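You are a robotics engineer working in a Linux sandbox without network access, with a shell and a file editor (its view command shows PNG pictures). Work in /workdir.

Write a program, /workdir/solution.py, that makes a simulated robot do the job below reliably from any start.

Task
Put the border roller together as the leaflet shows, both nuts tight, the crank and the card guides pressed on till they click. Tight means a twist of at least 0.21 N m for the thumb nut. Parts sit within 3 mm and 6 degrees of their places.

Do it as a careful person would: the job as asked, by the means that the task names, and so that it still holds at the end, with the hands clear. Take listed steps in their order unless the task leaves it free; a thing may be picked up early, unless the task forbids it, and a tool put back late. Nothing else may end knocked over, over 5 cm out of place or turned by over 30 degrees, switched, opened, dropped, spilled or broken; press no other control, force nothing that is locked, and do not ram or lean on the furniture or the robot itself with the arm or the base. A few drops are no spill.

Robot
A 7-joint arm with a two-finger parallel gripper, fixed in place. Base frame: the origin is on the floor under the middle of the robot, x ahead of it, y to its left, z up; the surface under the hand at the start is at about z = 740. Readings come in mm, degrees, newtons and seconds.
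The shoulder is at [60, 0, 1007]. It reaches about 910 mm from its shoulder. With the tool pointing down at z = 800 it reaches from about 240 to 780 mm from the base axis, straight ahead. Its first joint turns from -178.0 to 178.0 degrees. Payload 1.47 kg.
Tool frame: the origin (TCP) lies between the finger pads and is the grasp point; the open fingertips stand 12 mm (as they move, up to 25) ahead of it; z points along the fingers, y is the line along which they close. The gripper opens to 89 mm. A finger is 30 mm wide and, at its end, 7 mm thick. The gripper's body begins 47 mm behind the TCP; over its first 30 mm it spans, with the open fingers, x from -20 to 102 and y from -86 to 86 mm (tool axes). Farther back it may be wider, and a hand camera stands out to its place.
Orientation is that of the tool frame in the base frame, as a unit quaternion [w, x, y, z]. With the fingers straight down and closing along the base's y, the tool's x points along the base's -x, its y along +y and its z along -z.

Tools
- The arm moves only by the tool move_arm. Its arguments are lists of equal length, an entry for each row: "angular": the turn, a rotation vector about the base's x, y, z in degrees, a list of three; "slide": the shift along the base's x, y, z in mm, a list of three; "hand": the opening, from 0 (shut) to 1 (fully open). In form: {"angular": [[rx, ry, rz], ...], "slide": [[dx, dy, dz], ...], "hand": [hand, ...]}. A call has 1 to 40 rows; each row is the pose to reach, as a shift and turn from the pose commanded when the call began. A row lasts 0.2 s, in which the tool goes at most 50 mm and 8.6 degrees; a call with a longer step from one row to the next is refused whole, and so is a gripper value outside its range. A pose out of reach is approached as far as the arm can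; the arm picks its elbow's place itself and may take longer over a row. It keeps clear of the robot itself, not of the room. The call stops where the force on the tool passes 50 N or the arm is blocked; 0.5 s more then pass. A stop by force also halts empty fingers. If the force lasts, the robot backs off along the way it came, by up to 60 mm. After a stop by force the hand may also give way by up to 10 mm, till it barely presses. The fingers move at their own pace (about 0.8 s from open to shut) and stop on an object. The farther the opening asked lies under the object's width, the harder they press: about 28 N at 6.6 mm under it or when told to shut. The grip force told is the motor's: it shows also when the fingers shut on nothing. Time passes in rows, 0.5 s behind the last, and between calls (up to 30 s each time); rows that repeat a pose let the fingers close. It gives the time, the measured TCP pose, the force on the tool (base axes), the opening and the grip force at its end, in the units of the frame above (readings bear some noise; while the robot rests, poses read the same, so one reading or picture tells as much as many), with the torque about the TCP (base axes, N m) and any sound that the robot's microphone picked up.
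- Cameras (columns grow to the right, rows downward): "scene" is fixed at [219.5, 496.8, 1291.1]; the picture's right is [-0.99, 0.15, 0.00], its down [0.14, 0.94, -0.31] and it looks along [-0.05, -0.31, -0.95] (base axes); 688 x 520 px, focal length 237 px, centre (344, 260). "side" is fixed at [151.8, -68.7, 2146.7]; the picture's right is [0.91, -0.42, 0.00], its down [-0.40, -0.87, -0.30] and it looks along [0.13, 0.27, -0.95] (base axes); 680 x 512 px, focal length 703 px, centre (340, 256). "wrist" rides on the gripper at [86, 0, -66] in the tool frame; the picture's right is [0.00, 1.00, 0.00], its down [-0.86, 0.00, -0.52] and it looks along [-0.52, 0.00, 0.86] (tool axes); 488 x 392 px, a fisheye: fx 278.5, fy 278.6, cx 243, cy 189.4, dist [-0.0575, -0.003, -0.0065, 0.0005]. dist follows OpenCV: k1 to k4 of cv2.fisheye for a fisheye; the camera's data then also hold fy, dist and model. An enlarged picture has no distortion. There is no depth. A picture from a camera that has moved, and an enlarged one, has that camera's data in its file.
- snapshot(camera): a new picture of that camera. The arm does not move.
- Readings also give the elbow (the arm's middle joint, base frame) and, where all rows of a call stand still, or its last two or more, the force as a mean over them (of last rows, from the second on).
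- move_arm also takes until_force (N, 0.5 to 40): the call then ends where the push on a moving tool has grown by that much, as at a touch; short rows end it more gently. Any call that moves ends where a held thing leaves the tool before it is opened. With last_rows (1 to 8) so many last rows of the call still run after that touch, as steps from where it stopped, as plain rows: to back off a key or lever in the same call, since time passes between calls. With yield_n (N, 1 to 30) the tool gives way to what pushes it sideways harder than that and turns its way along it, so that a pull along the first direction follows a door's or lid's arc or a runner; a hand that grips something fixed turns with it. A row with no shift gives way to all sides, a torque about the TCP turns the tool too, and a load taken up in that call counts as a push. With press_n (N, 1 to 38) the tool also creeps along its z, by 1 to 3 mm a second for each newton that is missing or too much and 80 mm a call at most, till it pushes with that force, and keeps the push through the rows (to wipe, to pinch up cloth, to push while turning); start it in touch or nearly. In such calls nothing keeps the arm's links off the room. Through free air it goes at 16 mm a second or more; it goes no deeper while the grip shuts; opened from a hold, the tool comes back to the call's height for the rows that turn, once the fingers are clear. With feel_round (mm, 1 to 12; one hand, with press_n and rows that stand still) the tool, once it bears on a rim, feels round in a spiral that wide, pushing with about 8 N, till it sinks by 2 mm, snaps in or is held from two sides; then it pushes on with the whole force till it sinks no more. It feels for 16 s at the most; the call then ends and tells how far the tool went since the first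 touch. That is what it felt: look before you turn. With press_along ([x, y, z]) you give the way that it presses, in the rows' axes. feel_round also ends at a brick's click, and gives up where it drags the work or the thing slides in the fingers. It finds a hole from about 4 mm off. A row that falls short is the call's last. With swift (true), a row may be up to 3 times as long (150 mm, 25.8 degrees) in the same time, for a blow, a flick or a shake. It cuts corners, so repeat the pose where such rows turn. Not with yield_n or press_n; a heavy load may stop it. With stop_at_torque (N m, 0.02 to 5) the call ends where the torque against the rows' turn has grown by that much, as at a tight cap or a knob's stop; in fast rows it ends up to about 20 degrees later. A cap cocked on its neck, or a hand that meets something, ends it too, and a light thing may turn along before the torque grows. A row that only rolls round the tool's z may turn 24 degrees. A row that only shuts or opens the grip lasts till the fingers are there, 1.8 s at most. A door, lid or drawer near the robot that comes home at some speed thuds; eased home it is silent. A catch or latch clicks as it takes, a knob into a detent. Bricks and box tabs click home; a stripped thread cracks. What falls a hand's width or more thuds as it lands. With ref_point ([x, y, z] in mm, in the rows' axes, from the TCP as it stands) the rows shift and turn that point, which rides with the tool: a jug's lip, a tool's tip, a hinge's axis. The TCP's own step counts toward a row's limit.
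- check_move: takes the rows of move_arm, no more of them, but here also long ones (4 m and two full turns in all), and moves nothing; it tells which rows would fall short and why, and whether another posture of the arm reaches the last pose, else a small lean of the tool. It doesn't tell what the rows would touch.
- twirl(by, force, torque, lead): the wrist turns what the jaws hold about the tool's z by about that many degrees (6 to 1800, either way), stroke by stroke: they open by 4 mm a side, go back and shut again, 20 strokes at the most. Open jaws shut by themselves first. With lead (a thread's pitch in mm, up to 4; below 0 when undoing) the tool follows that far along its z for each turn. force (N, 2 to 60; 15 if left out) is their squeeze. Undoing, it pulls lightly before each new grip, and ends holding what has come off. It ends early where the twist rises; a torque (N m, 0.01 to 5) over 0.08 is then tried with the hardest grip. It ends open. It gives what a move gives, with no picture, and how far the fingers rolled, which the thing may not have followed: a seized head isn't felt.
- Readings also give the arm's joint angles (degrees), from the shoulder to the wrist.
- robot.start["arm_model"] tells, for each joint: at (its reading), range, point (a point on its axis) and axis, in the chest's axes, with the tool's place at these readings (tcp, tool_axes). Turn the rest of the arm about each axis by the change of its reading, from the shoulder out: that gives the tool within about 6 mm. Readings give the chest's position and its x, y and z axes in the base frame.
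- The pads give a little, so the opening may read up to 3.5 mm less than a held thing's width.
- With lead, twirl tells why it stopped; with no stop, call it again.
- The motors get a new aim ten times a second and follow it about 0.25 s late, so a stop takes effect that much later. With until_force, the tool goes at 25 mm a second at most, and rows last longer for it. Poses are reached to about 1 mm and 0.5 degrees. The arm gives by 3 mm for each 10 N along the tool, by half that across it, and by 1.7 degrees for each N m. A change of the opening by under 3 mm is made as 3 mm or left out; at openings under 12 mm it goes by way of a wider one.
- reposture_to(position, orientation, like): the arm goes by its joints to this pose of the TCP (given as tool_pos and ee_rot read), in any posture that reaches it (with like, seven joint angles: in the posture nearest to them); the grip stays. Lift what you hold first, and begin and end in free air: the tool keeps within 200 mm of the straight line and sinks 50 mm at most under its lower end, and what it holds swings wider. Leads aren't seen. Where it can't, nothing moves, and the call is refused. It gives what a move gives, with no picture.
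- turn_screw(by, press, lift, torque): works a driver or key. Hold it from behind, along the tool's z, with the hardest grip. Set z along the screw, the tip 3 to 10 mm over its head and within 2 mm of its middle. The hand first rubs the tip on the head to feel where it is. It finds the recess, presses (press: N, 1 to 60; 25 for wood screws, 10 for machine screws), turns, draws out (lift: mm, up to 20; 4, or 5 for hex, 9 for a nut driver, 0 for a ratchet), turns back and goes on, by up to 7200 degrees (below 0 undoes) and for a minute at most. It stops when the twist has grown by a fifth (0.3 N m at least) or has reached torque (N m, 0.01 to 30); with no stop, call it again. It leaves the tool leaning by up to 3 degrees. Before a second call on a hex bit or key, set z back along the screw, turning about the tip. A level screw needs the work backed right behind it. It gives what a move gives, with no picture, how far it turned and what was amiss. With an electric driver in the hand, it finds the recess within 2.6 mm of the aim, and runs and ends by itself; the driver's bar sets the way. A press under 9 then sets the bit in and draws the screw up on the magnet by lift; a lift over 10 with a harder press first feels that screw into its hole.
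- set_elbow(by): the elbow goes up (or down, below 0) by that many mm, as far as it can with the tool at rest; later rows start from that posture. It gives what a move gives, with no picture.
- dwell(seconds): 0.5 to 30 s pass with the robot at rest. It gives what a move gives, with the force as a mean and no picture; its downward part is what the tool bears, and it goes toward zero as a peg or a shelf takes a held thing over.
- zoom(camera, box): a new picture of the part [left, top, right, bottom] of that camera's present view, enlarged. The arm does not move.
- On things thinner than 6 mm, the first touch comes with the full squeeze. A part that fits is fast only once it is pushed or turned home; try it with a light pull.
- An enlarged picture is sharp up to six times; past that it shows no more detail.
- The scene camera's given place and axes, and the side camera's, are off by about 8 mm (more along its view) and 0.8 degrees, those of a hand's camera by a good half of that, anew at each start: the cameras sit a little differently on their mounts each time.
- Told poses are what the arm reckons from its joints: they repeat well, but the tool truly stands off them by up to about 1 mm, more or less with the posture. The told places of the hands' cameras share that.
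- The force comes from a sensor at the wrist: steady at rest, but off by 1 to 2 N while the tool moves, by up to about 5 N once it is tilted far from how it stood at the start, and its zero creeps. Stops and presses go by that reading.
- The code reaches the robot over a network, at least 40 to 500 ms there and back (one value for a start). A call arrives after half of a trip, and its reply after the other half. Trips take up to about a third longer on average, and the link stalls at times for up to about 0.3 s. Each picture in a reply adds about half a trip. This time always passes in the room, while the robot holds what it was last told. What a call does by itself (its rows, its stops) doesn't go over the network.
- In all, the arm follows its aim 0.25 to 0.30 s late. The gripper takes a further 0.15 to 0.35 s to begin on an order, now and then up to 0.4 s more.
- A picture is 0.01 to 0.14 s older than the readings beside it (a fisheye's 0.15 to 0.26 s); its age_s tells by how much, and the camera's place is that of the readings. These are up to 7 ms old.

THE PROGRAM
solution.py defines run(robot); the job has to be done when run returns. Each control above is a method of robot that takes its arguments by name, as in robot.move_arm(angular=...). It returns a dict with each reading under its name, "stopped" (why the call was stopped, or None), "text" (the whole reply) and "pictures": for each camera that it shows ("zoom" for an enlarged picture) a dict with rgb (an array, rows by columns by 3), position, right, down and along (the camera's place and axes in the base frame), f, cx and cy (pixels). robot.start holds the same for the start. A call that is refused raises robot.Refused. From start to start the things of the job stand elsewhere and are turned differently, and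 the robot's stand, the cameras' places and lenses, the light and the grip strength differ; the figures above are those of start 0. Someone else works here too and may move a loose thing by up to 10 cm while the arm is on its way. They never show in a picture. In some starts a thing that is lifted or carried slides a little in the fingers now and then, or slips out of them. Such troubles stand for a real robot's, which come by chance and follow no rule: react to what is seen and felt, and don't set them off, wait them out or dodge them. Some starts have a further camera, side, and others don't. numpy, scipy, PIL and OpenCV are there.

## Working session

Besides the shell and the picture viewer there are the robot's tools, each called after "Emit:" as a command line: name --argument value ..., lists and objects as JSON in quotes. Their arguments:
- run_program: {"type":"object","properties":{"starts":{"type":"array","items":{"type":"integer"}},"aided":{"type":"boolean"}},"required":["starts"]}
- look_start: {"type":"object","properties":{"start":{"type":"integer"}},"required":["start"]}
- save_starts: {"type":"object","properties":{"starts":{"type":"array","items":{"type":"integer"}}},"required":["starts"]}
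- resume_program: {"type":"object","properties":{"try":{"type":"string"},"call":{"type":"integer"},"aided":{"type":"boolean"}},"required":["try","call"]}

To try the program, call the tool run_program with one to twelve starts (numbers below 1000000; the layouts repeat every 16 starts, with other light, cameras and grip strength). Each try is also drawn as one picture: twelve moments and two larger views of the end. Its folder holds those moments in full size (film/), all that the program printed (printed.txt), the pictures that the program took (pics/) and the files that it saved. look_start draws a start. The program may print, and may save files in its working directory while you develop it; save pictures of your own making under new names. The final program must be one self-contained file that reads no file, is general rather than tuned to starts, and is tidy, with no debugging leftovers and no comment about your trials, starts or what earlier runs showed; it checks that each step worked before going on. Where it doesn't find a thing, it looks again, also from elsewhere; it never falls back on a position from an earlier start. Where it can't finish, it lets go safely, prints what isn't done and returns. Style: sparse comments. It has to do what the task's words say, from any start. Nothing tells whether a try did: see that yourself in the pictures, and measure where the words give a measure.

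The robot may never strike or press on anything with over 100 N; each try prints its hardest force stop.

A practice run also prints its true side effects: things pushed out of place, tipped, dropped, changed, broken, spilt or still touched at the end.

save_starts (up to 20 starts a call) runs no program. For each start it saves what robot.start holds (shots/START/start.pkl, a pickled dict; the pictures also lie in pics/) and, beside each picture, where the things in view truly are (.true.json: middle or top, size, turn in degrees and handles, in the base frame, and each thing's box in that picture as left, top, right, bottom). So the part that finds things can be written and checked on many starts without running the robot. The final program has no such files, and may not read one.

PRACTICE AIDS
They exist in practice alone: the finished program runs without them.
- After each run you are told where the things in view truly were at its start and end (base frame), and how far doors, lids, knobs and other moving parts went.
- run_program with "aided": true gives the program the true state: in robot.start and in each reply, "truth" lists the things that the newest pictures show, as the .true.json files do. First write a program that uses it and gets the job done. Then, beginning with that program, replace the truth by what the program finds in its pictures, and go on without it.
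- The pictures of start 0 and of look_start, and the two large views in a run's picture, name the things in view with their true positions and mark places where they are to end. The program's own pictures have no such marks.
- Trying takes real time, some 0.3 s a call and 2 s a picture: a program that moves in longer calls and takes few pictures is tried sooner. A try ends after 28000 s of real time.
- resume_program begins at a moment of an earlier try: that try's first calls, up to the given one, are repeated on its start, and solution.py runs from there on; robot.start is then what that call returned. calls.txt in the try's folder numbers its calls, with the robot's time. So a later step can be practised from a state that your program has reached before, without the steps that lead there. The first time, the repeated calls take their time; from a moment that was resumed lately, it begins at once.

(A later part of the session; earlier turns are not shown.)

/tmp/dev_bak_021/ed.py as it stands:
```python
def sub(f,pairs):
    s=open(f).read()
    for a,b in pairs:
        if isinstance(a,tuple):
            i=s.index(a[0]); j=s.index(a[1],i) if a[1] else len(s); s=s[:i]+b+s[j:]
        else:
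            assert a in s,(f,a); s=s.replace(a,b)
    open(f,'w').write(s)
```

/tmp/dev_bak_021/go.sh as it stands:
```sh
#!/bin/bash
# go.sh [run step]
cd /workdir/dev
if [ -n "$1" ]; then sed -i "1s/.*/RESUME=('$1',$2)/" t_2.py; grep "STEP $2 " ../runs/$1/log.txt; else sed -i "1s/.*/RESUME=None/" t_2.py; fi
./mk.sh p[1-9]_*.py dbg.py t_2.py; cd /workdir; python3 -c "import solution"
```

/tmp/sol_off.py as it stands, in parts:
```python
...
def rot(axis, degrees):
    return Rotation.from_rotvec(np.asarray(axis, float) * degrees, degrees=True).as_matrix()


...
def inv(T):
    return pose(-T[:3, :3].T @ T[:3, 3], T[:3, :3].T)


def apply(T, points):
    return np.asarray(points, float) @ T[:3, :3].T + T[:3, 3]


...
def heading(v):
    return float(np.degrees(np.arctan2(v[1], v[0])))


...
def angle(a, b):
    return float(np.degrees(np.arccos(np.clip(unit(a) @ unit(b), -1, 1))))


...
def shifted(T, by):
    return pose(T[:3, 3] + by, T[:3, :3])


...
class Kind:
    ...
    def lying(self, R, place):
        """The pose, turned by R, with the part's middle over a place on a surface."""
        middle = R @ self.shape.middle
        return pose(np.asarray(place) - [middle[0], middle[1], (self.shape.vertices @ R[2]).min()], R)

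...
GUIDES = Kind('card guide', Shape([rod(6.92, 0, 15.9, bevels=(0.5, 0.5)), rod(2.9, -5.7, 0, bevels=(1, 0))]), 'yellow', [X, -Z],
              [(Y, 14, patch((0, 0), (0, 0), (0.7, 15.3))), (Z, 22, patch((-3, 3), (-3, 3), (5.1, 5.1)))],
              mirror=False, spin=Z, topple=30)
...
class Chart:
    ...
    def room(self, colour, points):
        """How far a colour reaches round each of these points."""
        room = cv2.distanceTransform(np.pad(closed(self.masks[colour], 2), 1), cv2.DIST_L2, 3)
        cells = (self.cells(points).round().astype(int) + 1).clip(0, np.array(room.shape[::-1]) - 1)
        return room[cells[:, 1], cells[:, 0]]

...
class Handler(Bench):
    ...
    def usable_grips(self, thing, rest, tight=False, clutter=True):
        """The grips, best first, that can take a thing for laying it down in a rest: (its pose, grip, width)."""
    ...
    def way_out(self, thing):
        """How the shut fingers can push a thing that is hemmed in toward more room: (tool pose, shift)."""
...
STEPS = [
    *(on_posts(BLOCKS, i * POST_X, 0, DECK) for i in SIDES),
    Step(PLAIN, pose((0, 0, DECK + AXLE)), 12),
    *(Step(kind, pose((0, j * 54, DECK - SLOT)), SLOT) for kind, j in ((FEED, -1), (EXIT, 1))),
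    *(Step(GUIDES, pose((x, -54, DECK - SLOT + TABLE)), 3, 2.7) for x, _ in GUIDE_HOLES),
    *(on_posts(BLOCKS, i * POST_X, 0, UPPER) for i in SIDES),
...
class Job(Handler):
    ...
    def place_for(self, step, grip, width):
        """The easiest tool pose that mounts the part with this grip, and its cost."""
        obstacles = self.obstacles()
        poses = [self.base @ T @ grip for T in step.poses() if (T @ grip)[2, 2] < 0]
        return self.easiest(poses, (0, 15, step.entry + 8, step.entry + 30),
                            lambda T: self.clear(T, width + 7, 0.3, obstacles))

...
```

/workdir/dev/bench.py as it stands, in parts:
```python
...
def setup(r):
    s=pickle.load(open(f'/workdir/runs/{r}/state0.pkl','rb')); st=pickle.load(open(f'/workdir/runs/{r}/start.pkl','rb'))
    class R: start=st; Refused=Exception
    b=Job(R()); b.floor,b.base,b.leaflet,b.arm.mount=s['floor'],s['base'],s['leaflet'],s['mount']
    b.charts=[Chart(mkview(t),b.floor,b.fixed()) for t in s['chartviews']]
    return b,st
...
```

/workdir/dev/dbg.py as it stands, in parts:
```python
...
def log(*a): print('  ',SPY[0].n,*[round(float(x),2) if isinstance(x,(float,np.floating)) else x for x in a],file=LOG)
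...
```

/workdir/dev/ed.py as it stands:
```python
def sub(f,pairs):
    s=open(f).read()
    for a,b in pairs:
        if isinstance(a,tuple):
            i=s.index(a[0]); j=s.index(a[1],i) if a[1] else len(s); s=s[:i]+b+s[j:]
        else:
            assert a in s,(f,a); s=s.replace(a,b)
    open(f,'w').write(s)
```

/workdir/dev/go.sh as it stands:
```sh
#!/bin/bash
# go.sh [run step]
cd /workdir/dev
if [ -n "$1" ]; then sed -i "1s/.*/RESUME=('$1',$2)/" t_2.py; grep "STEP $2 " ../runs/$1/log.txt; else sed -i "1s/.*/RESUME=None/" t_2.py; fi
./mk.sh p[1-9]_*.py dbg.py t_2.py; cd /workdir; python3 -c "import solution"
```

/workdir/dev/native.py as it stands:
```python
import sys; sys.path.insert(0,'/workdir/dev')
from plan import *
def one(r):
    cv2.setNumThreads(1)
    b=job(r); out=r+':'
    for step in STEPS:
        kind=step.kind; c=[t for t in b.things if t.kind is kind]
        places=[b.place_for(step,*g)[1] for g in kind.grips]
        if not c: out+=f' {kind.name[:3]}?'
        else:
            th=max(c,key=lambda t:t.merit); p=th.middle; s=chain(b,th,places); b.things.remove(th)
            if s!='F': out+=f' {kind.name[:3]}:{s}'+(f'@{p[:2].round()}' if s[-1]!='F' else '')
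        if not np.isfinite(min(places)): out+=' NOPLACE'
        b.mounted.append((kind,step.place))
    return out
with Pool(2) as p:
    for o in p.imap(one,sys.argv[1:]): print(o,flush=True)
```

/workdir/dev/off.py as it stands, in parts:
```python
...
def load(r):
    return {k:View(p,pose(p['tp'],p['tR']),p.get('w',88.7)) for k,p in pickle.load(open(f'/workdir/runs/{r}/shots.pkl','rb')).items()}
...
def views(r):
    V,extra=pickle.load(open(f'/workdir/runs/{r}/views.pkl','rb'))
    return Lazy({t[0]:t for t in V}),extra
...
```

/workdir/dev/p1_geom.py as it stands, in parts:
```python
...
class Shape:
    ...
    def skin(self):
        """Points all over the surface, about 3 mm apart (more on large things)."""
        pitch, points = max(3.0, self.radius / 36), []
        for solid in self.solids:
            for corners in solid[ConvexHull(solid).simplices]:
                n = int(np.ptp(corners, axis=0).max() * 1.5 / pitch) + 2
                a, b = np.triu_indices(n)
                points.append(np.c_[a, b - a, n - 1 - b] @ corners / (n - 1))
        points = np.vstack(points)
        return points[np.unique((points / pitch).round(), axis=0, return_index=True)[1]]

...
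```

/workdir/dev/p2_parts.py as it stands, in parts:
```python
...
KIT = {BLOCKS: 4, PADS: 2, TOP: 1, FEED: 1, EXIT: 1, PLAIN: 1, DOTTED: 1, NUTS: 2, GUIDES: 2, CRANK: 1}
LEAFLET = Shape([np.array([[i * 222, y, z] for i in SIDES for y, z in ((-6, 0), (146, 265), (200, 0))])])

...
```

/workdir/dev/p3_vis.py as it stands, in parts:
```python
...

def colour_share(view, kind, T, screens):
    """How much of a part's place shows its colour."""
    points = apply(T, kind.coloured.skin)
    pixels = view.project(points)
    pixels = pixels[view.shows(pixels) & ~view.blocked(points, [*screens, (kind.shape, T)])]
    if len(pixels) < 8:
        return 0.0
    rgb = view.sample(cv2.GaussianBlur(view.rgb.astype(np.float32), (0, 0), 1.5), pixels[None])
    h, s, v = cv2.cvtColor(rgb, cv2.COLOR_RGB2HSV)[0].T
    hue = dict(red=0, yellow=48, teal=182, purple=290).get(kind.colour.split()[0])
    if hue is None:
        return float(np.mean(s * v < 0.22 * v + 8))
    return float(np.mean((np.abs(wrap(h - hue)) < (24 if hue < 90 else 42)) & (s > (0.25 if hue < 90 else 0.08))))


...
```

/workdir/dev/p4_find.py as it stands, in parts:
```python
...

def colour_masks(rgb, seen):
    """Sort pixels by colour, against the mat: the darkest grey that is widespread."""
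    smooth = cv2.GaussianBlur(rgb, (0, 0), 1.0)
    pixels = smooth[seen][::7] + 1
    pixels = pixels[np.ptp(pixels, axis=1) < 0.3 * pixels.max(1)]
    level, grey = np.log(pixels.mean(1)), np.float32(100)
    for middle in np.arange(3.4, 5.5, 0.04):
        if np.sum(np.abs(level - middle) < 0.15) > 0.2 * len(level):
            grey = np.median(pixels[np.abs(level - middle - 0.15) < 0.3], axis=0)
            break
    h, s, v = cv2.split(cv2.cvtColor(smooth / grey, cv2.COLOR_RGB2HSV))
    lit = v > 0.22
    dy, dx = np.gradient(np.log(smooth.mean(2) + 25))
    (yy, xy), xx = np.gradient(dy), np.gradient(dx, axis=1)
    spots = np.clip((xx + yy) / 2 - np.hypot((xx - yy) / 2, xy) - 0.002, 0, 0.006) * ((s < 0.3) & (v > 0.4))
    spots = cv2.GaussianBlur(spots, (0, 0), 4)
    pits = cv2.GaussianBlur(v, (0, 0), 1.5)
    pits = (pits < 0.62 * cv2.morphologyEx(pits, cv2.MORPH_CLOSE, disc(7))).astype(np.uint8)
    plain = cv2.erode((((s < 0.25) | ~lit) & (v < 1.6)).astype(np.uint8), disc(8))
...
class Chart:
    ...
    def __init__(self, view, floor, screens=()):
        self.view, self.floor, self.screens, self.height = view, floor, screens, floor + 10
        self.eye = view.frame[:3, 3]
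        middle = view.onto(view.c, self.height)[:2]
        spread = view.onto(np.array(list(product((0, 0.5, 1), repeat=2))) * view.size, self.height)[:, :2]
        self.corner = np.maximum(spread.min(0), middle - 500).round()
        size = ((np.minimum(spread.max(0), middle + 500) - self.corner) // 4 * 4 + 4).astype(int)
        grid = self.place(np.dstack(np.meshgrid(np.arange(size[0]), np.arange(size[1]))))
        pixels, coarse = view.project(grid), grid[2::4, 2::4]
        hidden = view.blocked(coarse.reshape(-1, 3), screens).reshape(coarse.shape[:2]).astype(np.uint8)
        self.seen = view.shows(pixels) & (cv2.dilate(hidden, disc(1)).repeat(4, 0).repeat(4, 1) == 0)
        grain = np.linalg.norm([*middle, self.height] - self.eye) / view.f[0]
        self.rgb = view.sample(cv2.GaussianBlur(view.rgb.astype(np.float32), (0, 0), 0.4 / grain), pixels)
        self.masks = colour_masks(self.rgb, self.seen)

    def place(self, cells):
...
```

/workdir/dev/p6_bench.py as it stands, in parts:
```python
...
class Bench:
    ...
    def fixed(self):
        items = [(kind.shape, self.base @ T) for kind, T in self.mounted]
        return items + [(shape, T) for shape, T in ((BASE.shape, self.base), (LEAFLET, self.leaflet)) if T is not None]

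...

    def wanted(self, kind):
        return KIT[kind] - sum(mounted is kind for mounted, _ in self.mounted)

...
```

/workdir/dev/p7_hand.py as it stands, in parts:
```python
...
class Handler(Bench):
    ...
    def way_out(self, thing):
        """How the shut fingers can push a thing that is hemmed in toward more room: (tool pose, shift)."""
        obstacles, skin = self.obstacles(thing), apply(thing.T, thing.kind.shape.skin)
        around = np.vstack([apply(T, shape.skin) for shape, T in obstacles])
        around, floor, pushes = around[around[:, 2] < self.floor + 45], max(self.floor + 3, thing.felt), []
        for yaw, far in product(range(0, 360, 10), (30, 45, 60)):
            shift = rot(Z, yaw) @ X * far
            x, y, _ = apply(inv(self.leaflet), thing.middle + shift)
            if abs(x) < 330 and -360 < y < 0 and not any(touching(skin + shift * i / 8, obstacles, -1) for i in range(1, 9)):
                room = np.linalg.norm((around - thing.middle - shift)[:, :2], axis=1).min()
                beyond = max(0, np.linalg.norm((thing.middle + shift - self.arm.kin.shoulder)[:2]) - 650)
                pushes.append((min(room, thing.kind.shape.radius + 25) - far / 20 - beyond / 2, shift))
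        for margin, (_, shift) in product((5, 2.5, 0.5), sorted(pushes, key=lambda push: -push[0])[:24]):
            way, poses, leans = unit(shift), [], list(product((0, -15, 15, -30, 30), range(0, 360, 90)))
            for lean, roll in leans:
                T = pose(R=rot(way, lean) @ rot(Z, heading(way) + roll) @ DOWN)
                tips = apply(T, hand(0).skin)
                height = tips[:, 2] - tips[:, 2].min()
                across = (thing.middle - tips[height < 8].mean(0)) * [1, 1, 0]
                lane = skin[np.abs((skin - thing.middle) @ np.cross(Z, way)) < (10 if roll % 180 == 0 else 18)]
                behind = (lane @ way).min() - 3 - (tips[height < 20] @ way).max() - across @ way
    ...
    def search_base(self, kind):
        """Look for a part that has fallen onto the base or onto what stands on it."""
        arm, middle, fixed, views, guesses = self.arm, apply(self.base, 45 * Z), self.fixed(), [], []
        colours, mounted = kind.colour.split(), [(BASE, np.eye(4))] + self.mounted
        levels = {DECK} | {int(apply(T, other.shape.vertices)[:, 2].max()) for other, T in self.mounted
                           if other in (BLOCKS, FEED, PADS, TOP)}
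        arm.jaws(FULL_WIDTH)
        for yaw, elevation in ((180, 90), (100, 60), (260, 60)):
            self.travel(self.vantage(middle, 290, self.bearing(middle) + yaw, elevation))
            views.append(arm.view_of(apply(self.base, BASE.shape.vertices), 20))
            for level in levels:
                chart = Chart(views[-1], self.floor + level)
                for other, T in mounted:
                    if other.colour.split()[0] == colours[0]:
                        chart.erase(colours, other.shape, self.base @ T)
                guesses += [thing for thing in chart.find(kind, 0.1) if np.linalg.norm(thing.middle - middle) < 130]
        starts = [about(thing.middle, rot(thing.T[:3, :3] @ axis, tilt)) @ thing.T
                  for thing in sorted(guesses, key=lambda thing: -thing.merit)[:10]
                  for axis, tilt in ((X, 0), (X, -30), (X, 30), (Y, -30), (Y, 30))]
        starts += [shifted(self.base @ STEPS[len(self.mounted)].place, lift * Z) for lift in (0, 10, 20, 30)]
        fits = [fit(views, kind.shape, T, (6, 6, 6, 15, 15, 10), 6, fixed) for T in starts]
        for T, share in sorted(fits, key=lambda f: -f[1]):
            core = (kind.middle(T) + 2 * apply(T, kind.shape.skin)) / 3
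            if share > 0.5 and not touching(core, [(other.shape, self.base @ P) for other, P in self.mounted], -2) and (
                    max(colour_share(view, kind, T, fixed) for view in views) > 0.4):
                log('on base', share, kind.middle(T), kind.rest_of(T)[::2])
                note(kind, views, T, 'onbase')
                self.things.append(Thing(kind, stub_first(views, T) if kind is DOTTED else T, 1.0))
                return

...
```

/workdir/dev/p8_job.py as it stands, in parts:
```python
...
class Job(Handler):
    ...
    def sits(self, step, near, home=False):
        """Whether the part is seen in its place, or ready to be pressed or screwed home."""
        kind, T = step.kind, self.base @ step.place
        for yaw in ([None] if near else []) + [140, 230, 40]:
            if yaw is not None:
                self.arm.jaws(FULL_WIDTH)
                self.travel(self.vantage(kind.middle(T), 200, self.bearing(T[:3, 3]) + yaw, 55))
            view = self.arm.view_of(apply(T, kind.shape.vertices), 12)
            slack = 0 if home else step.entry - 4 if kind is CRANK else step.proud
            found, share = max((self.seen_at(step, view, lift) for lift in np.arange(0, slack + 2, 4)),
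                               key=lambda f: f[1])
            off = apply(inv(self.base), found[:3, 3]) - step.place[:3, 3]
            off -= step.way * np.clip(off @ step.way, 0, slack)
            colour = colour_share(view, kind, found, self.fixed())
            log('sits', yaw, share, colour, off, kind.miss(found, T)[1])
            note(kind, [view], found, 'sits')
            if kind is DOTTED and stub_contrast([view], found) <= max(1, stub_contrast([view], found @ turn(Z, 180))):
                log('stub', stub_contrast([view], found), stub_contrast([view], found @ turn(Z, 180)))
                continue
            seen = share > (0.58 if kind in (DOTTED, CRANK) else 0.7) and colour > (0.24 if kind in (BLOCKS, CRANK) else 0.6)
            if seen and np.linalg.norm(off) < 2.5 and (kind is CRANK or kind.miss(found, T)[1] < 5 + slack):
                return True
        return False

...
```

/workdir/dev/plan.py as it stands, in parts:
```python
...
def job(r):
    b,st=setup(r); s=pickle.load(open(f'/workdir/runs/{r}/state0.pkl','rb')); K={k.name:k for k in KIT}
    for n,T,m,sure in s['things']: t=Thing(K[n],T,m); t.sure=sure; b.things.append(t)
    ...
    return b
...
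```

View /tmp/m.png

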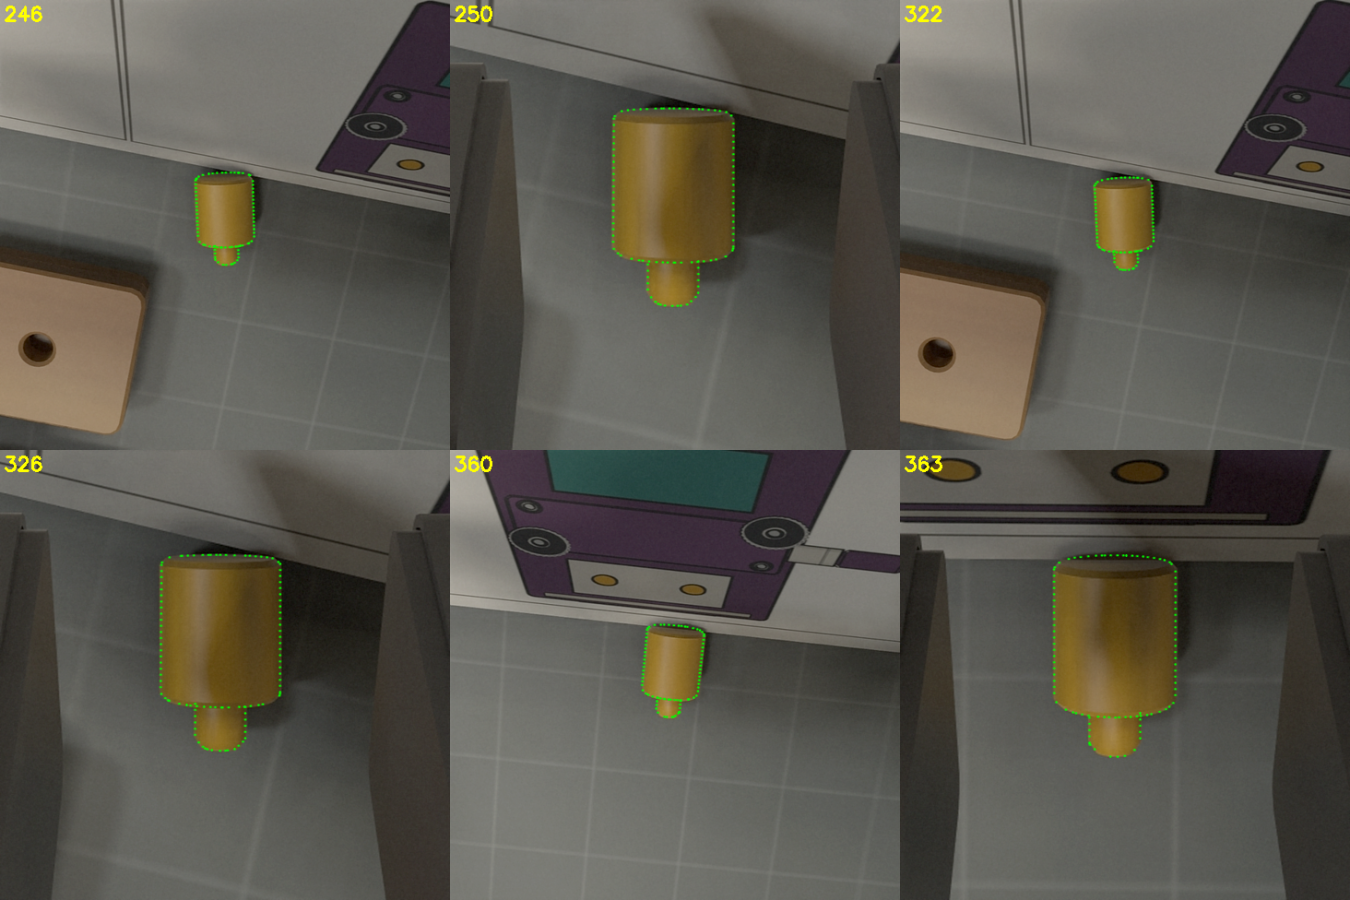

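```bash
cd /workdir/dev && cat > /tmp/e.py <<'E'
import sys; sys.path.insert(0,'/workdir/dev')
from ed import sub
sub('p1_geom.py',[
("pitch, points = max(3.0, self.radius / 36), []","pitch, points = max(3.0, self.radius / 36), list(self.solids)"),
("""Points all over the surface, about 3 mm apart (more on large things).""","""The corners, and points all over the surface about 3 mm apart (more on large things)."""),
])
sub('p2_parts.py',[("((-6, 0), (146, 265), (200, 0))","((-7.5, 0), (145, 265), (200, 0))")])
sub('p3_vis.py',[
("def colour_share(view, kind, T, screens):\n    \"\"\"How much of a part's place shows its colour.\"\"\"","def colour_share(view, kind, T, screens, grey):\n    \"\"\"How much of a part's place shows its colour, in a light in which the mat looks `grey`.\"\"\""),
("    h, s, v = cv2.cvtColor(rgb, cv2.COLOR_RGB2HSV)[0].T","    h, s, v = cv2.cvtColor(rgb * grey.mean() / grey, cv2.COLOR_RGB2HSV)[0].T"),
])
sub('p4_find.py',[
(("def colour_masks(rgb, seen)","    h, s, v = cv2.split(cv2.cvtColor(smooth / grey"),'''def mat_grey(pixels):
    """The colour of the mat: the darkest grey that is widespread."""
    pixels = pixels[np.ptp(pixels, axis=1) < 0.36 * pixels.max(1)]
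    level = np.log(pixels.mean(1))
    for middle in np.arange(3.4, 5.5, 0.04):
        if np.sum(np.abs(level - middle) < 0.15) > 0.2 * len(level):
            return np.median(pixels[np.abs(level - middle - 0.15) < 0.3], axis=0)
    return np.full(3, 100, np.float32)


def colour_masks(smooth, seen, grey):
    """Sort pixels by their colour against the mat's."""
'''),
("        self.masks = colour_masks(self.rgb, self.seen)\n","""        smooth = cv2.GaussianBlur(self.rgb, (0, 0), 1.0)
        self.grey = mat_grey(smooth[self.seen][::7] + 1)
        self.masks = colour_masks(smooth, self.seen, self.grey)
"""),
])
sub('p6_bench.py',[
("    def wanted(self, kind):",'''    def shows_colour(self, view, kind, T):
        return colour_share(view, kind, T, self.fixed(), np.median([chart.grey for chart in self.charts], axis=0))

    def wanted(self, kind):'''),
])
sub('p7_hand.py',[("colour_share(view, kind, T, fixed)","self.shows_colour(view, kind, T)")])
sub('p8_job.py',[("colour_share(view, kind, found, self.fixed())","self.shows_colour(view, kind, found)")])
E
python3 /tmp/e.py; ./go.sh; cat > /tmp/h.py <<'E'
import sys; sys.path.insert(0,'/workdir/dev')
from bench import *
def one(r):
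    cv2.setNumThreads(1)
    b,_=setup(r); V,_=views(r); N=pickle.load(open(f'/workdir/runs/{r}/notes.pkl','rb')); K={k.name:k for k in KIT}; out={}
    g=np.array([c.grey for c in b.charts]); m=np.median(g,axis=0)
    for name,ns,T,tag in N:
        if tag=='sits': out.setdefault(name[:3],[]).append(int(100*b.shows_colour(V[ns[0]],K[name],T)))
    return f'{r} {m.round()} sat {np.ptp(m)/m.max():.2f} '+' '.join(f'{k}:{min(v)}' for k,v in out.items())
with Pool(2) as p:
    for o in p.map(one,sys.argv[1:]): print(o)
E
OMP_NUM_THREADS=1 python3 /tmp/h.py 025_start{16,18,19,20,21,29,30,31} 021_start{1,7,9} 019_start{6,8,10,11}; OMP_NUM_THREADS=1 timeout 400 python3 native.py 025_start{16,18,19,20,21,29,30,31} 2>&1 | tail
```

```text
025_start16 [ 85. 104. 110.] sat 0.23 bea:35 pla:94 fee:100 exi:99 car:92 dot:93 pre:85 top:93 thu:99
025_start18 [ 99. 102. 100.] sat 0.03 bea:38 pla:91 fee:100 exi:98 car:97 dot:93 pre:89 top:88 thu:95
025_start19 [ 97. 100.  98.] sat 0.03 bea:36 pla:93 fee:100 exi:98 car:94 dot:93 pre:89 top:93 thu:100
025_start20 [112.  96.  83.] sat 0.26 bea:38 pla:91 fee:99
025_start21 [105. 101.  95.] sat 0.09 bea:36 pla:90 fee:100 exi:97 car:97 dot:92 pre:81 top:92 thu:100
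025_start29 [111. 108. 104.] sat 0.07 bea:36 pla:88 fee:100 exi:97 car:98 dot:89 pre:81 top:93 thu:100
025_start30 [79. 80. 74.] sat 0.07 bea:37 pla:93 fee:100 exi:97 car:97 dot:90 pre:80 top:93 thu:97
025_start31 [92. 88. 78.] sat 0.15 bea:36 pla:91 fee:100 exi:94 car:97 dot:88 pre:83 top:96 thu:100
021_start1 [94. 95. 95.] sat 0.01 bea:37 pla:90 fee:100 exi:94 car:94 dot:90 pre:83 top:91 thu:96
021_start7 [88. 92. 92.] sat 0.05 bea:37 pla:95 fee:100 exi:98 car:98 dot:93 pre:86 top:92 thu:99
021_start9 [109. 106.  96.] sat 0.12 bea:53 pla:93 fee:100 exi:98 car:93 dot:93 pre:84 top:92 thu:97
019_start6 [105. 108. 112.] sat 0.06 bea:37 pla:96 fee:100 exi:98 car:98 dot:92 pre:85 top:93 thu:98
019_start8 [95. 92. 87.] sat 0.08 bea:37 pla:93 fee:100 exi:97 car:98 dot:92 pre:83 top:92 thu:100
019_start10 [116. 115. 110.] sat 0.06 bea:38 pla:94 fee:100 exi:98 car:96 dot:93 pre:82 top:91 thu:95
019_start11 [ 99. 102. 103.] sat 0.04 bea:50 pla:92 fee:100 exi:97 car:97 dot:90 pre:84 top:90 thu:96
025_start16: car:0F car:0F
025_start18: bea:10F car:0F car:0F bea:10F
025_start19: car:0F bea:0F pre:0F
025_start20: fee:0F car:0F pre:0F thu:0F cra:0F
025_start21: car:0F car:0F
025_start29: fee:0F car:0F bea:10F pre:0F
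025_start30: car:nnX@[413. 528.] car:0F thu:0F
025_start31: bea:10F bea:10F exi:210F car:0F car:0F thu:0F cra:0F
```

```bash
cd /workdir/dev && cat > /tmp/h.py <<'E'
import sys; sys.path.insert(0,'/workdir/dev')
from plan import *
b=job('025_start30'); L=inv(b.leaflet)
step=STEPS[6]; places=[b.place_for(step,*g)[1] for g in GUIDES.grips]
for c,_ in b.clutter:
    p=apply(L,c.vertices)
    if p[:,1].max()>-100: print(p.min(0),p.max(0))
th=min([t for t in b.things if t.kind is GUIDES],key=lambda t:np.linalg.norm(t.middle-[411,528,753]))
for k in range(4):
    print(apply(L,th.middle),heading((L@th.T)[:,2]),[len(list(islice(b.usable_grips(th,0,t),9))) for t in (False,True)])
    p=b.way_out(th)
    if p is None: break
    print('push',L[:3,:3]@p[1],angle(p[0][:3,2],-Z)); th.T=shifted(th.T,p[1])
for y in (-14,-17,-20,-24,-28):
  row=[]
  for yaw in range(0,360,20):
    th.T=GUIDES.lying(b.leaflet[:3,:3]@rot(Z,yaw)@GUIDES.rests[0],apply(b.leaflet,[130,y,0]))
    row.append(len(list(islice(b.usable_grips(th,0,True),9))))
  print(y,row)
E
OMP_NUM_THREADS=1 python3 /tmp/h.py
```

```text
[-51.72 -76.26   0.  ] [ 49.35 -33.63  13.  ]
[ 25.96 -20.25   0.93] 132.14619603826762 [0, 0]
push [29.96 -1.46  0.  ] 14.999999999999996
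[ 55.93 -21.71   0.93] 132.14619603826762 [0, 0]
push [29.96 -1.46  0.  ] 0.0
[ 85.89 -23.17   0.93] 132.14619603826762 [0, 0]
-14 [3, 0, 0, 1, 8, 4, 2, 0, 0, 3, 0, 0, 0, 2, 1, 0, 0, 0]
-17 [5, 3, 2, 7, 9, 6, 9, 2, 3, 5, 3, 0, 1, 6, 2, 1, 0, 3]
-20 [9, 8, 6, 9, 9, 9, 9, 6, 7, 9, 8, 1, 2, 9, 4, 3, 1, 7]
-24 [9, 9, 9, 9, 9, 9, 9, 9, 9, 9, 9, 9, 9, 9, 9, 9, 9, 9]
-28 [9, 9, 9, 9, 9, 9, 9, 9, 9, 9, 9, 9, 9, 9, 9, 9, 9, 9]
```

```bash
cd /workdir/dev && cat > /tmp/e.py <<'E'
import sys; sys.path.insert(0,'/workdir/dev')
from ed import sub
sub('p7_hand.py',[
(("                room = np.linalg.norm((around","        for margin, (_, shift)"),'''                (dx, dy, _), room = (around - thing.middle - shift).T, np.full(8, thing.kind.shape.radius + 30)
                np.minimum.at(room, (np.arctan2(dy, dx) // (np.pi / 4)).astype(int), np.hypot(dx, dy))
                beyond = max(0, np.linalg.norm((thing.middle + shift - self.arm.kin.shoulder)[:2]) - 650)
                pushes.append((room.mean() - far / 50 - beyond / 3, shift))
'''),
])
E
python3 /tmp/e.py; ./go.sh; sed -i 's/^for k in range(4):/th.T=shifted(th.T,6*Z)\nfor k in range(2):/; /^for y in/,$d' /tmp/h.py; OMP_NUM_THREADS=1 python3 /tmp/h.py
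```

```text
[-51.72 -76.26   0.  ] [ 49.35 -33.63  13.  ]
[ 25.96 -20.25   6.93] 132.14619603826762 [0, 0]
push [59.93 -2.92  0.  ] 14.999999999999996
[ 85.89 -23.17   6.93] 132.14619603826762 [2, 9]
```

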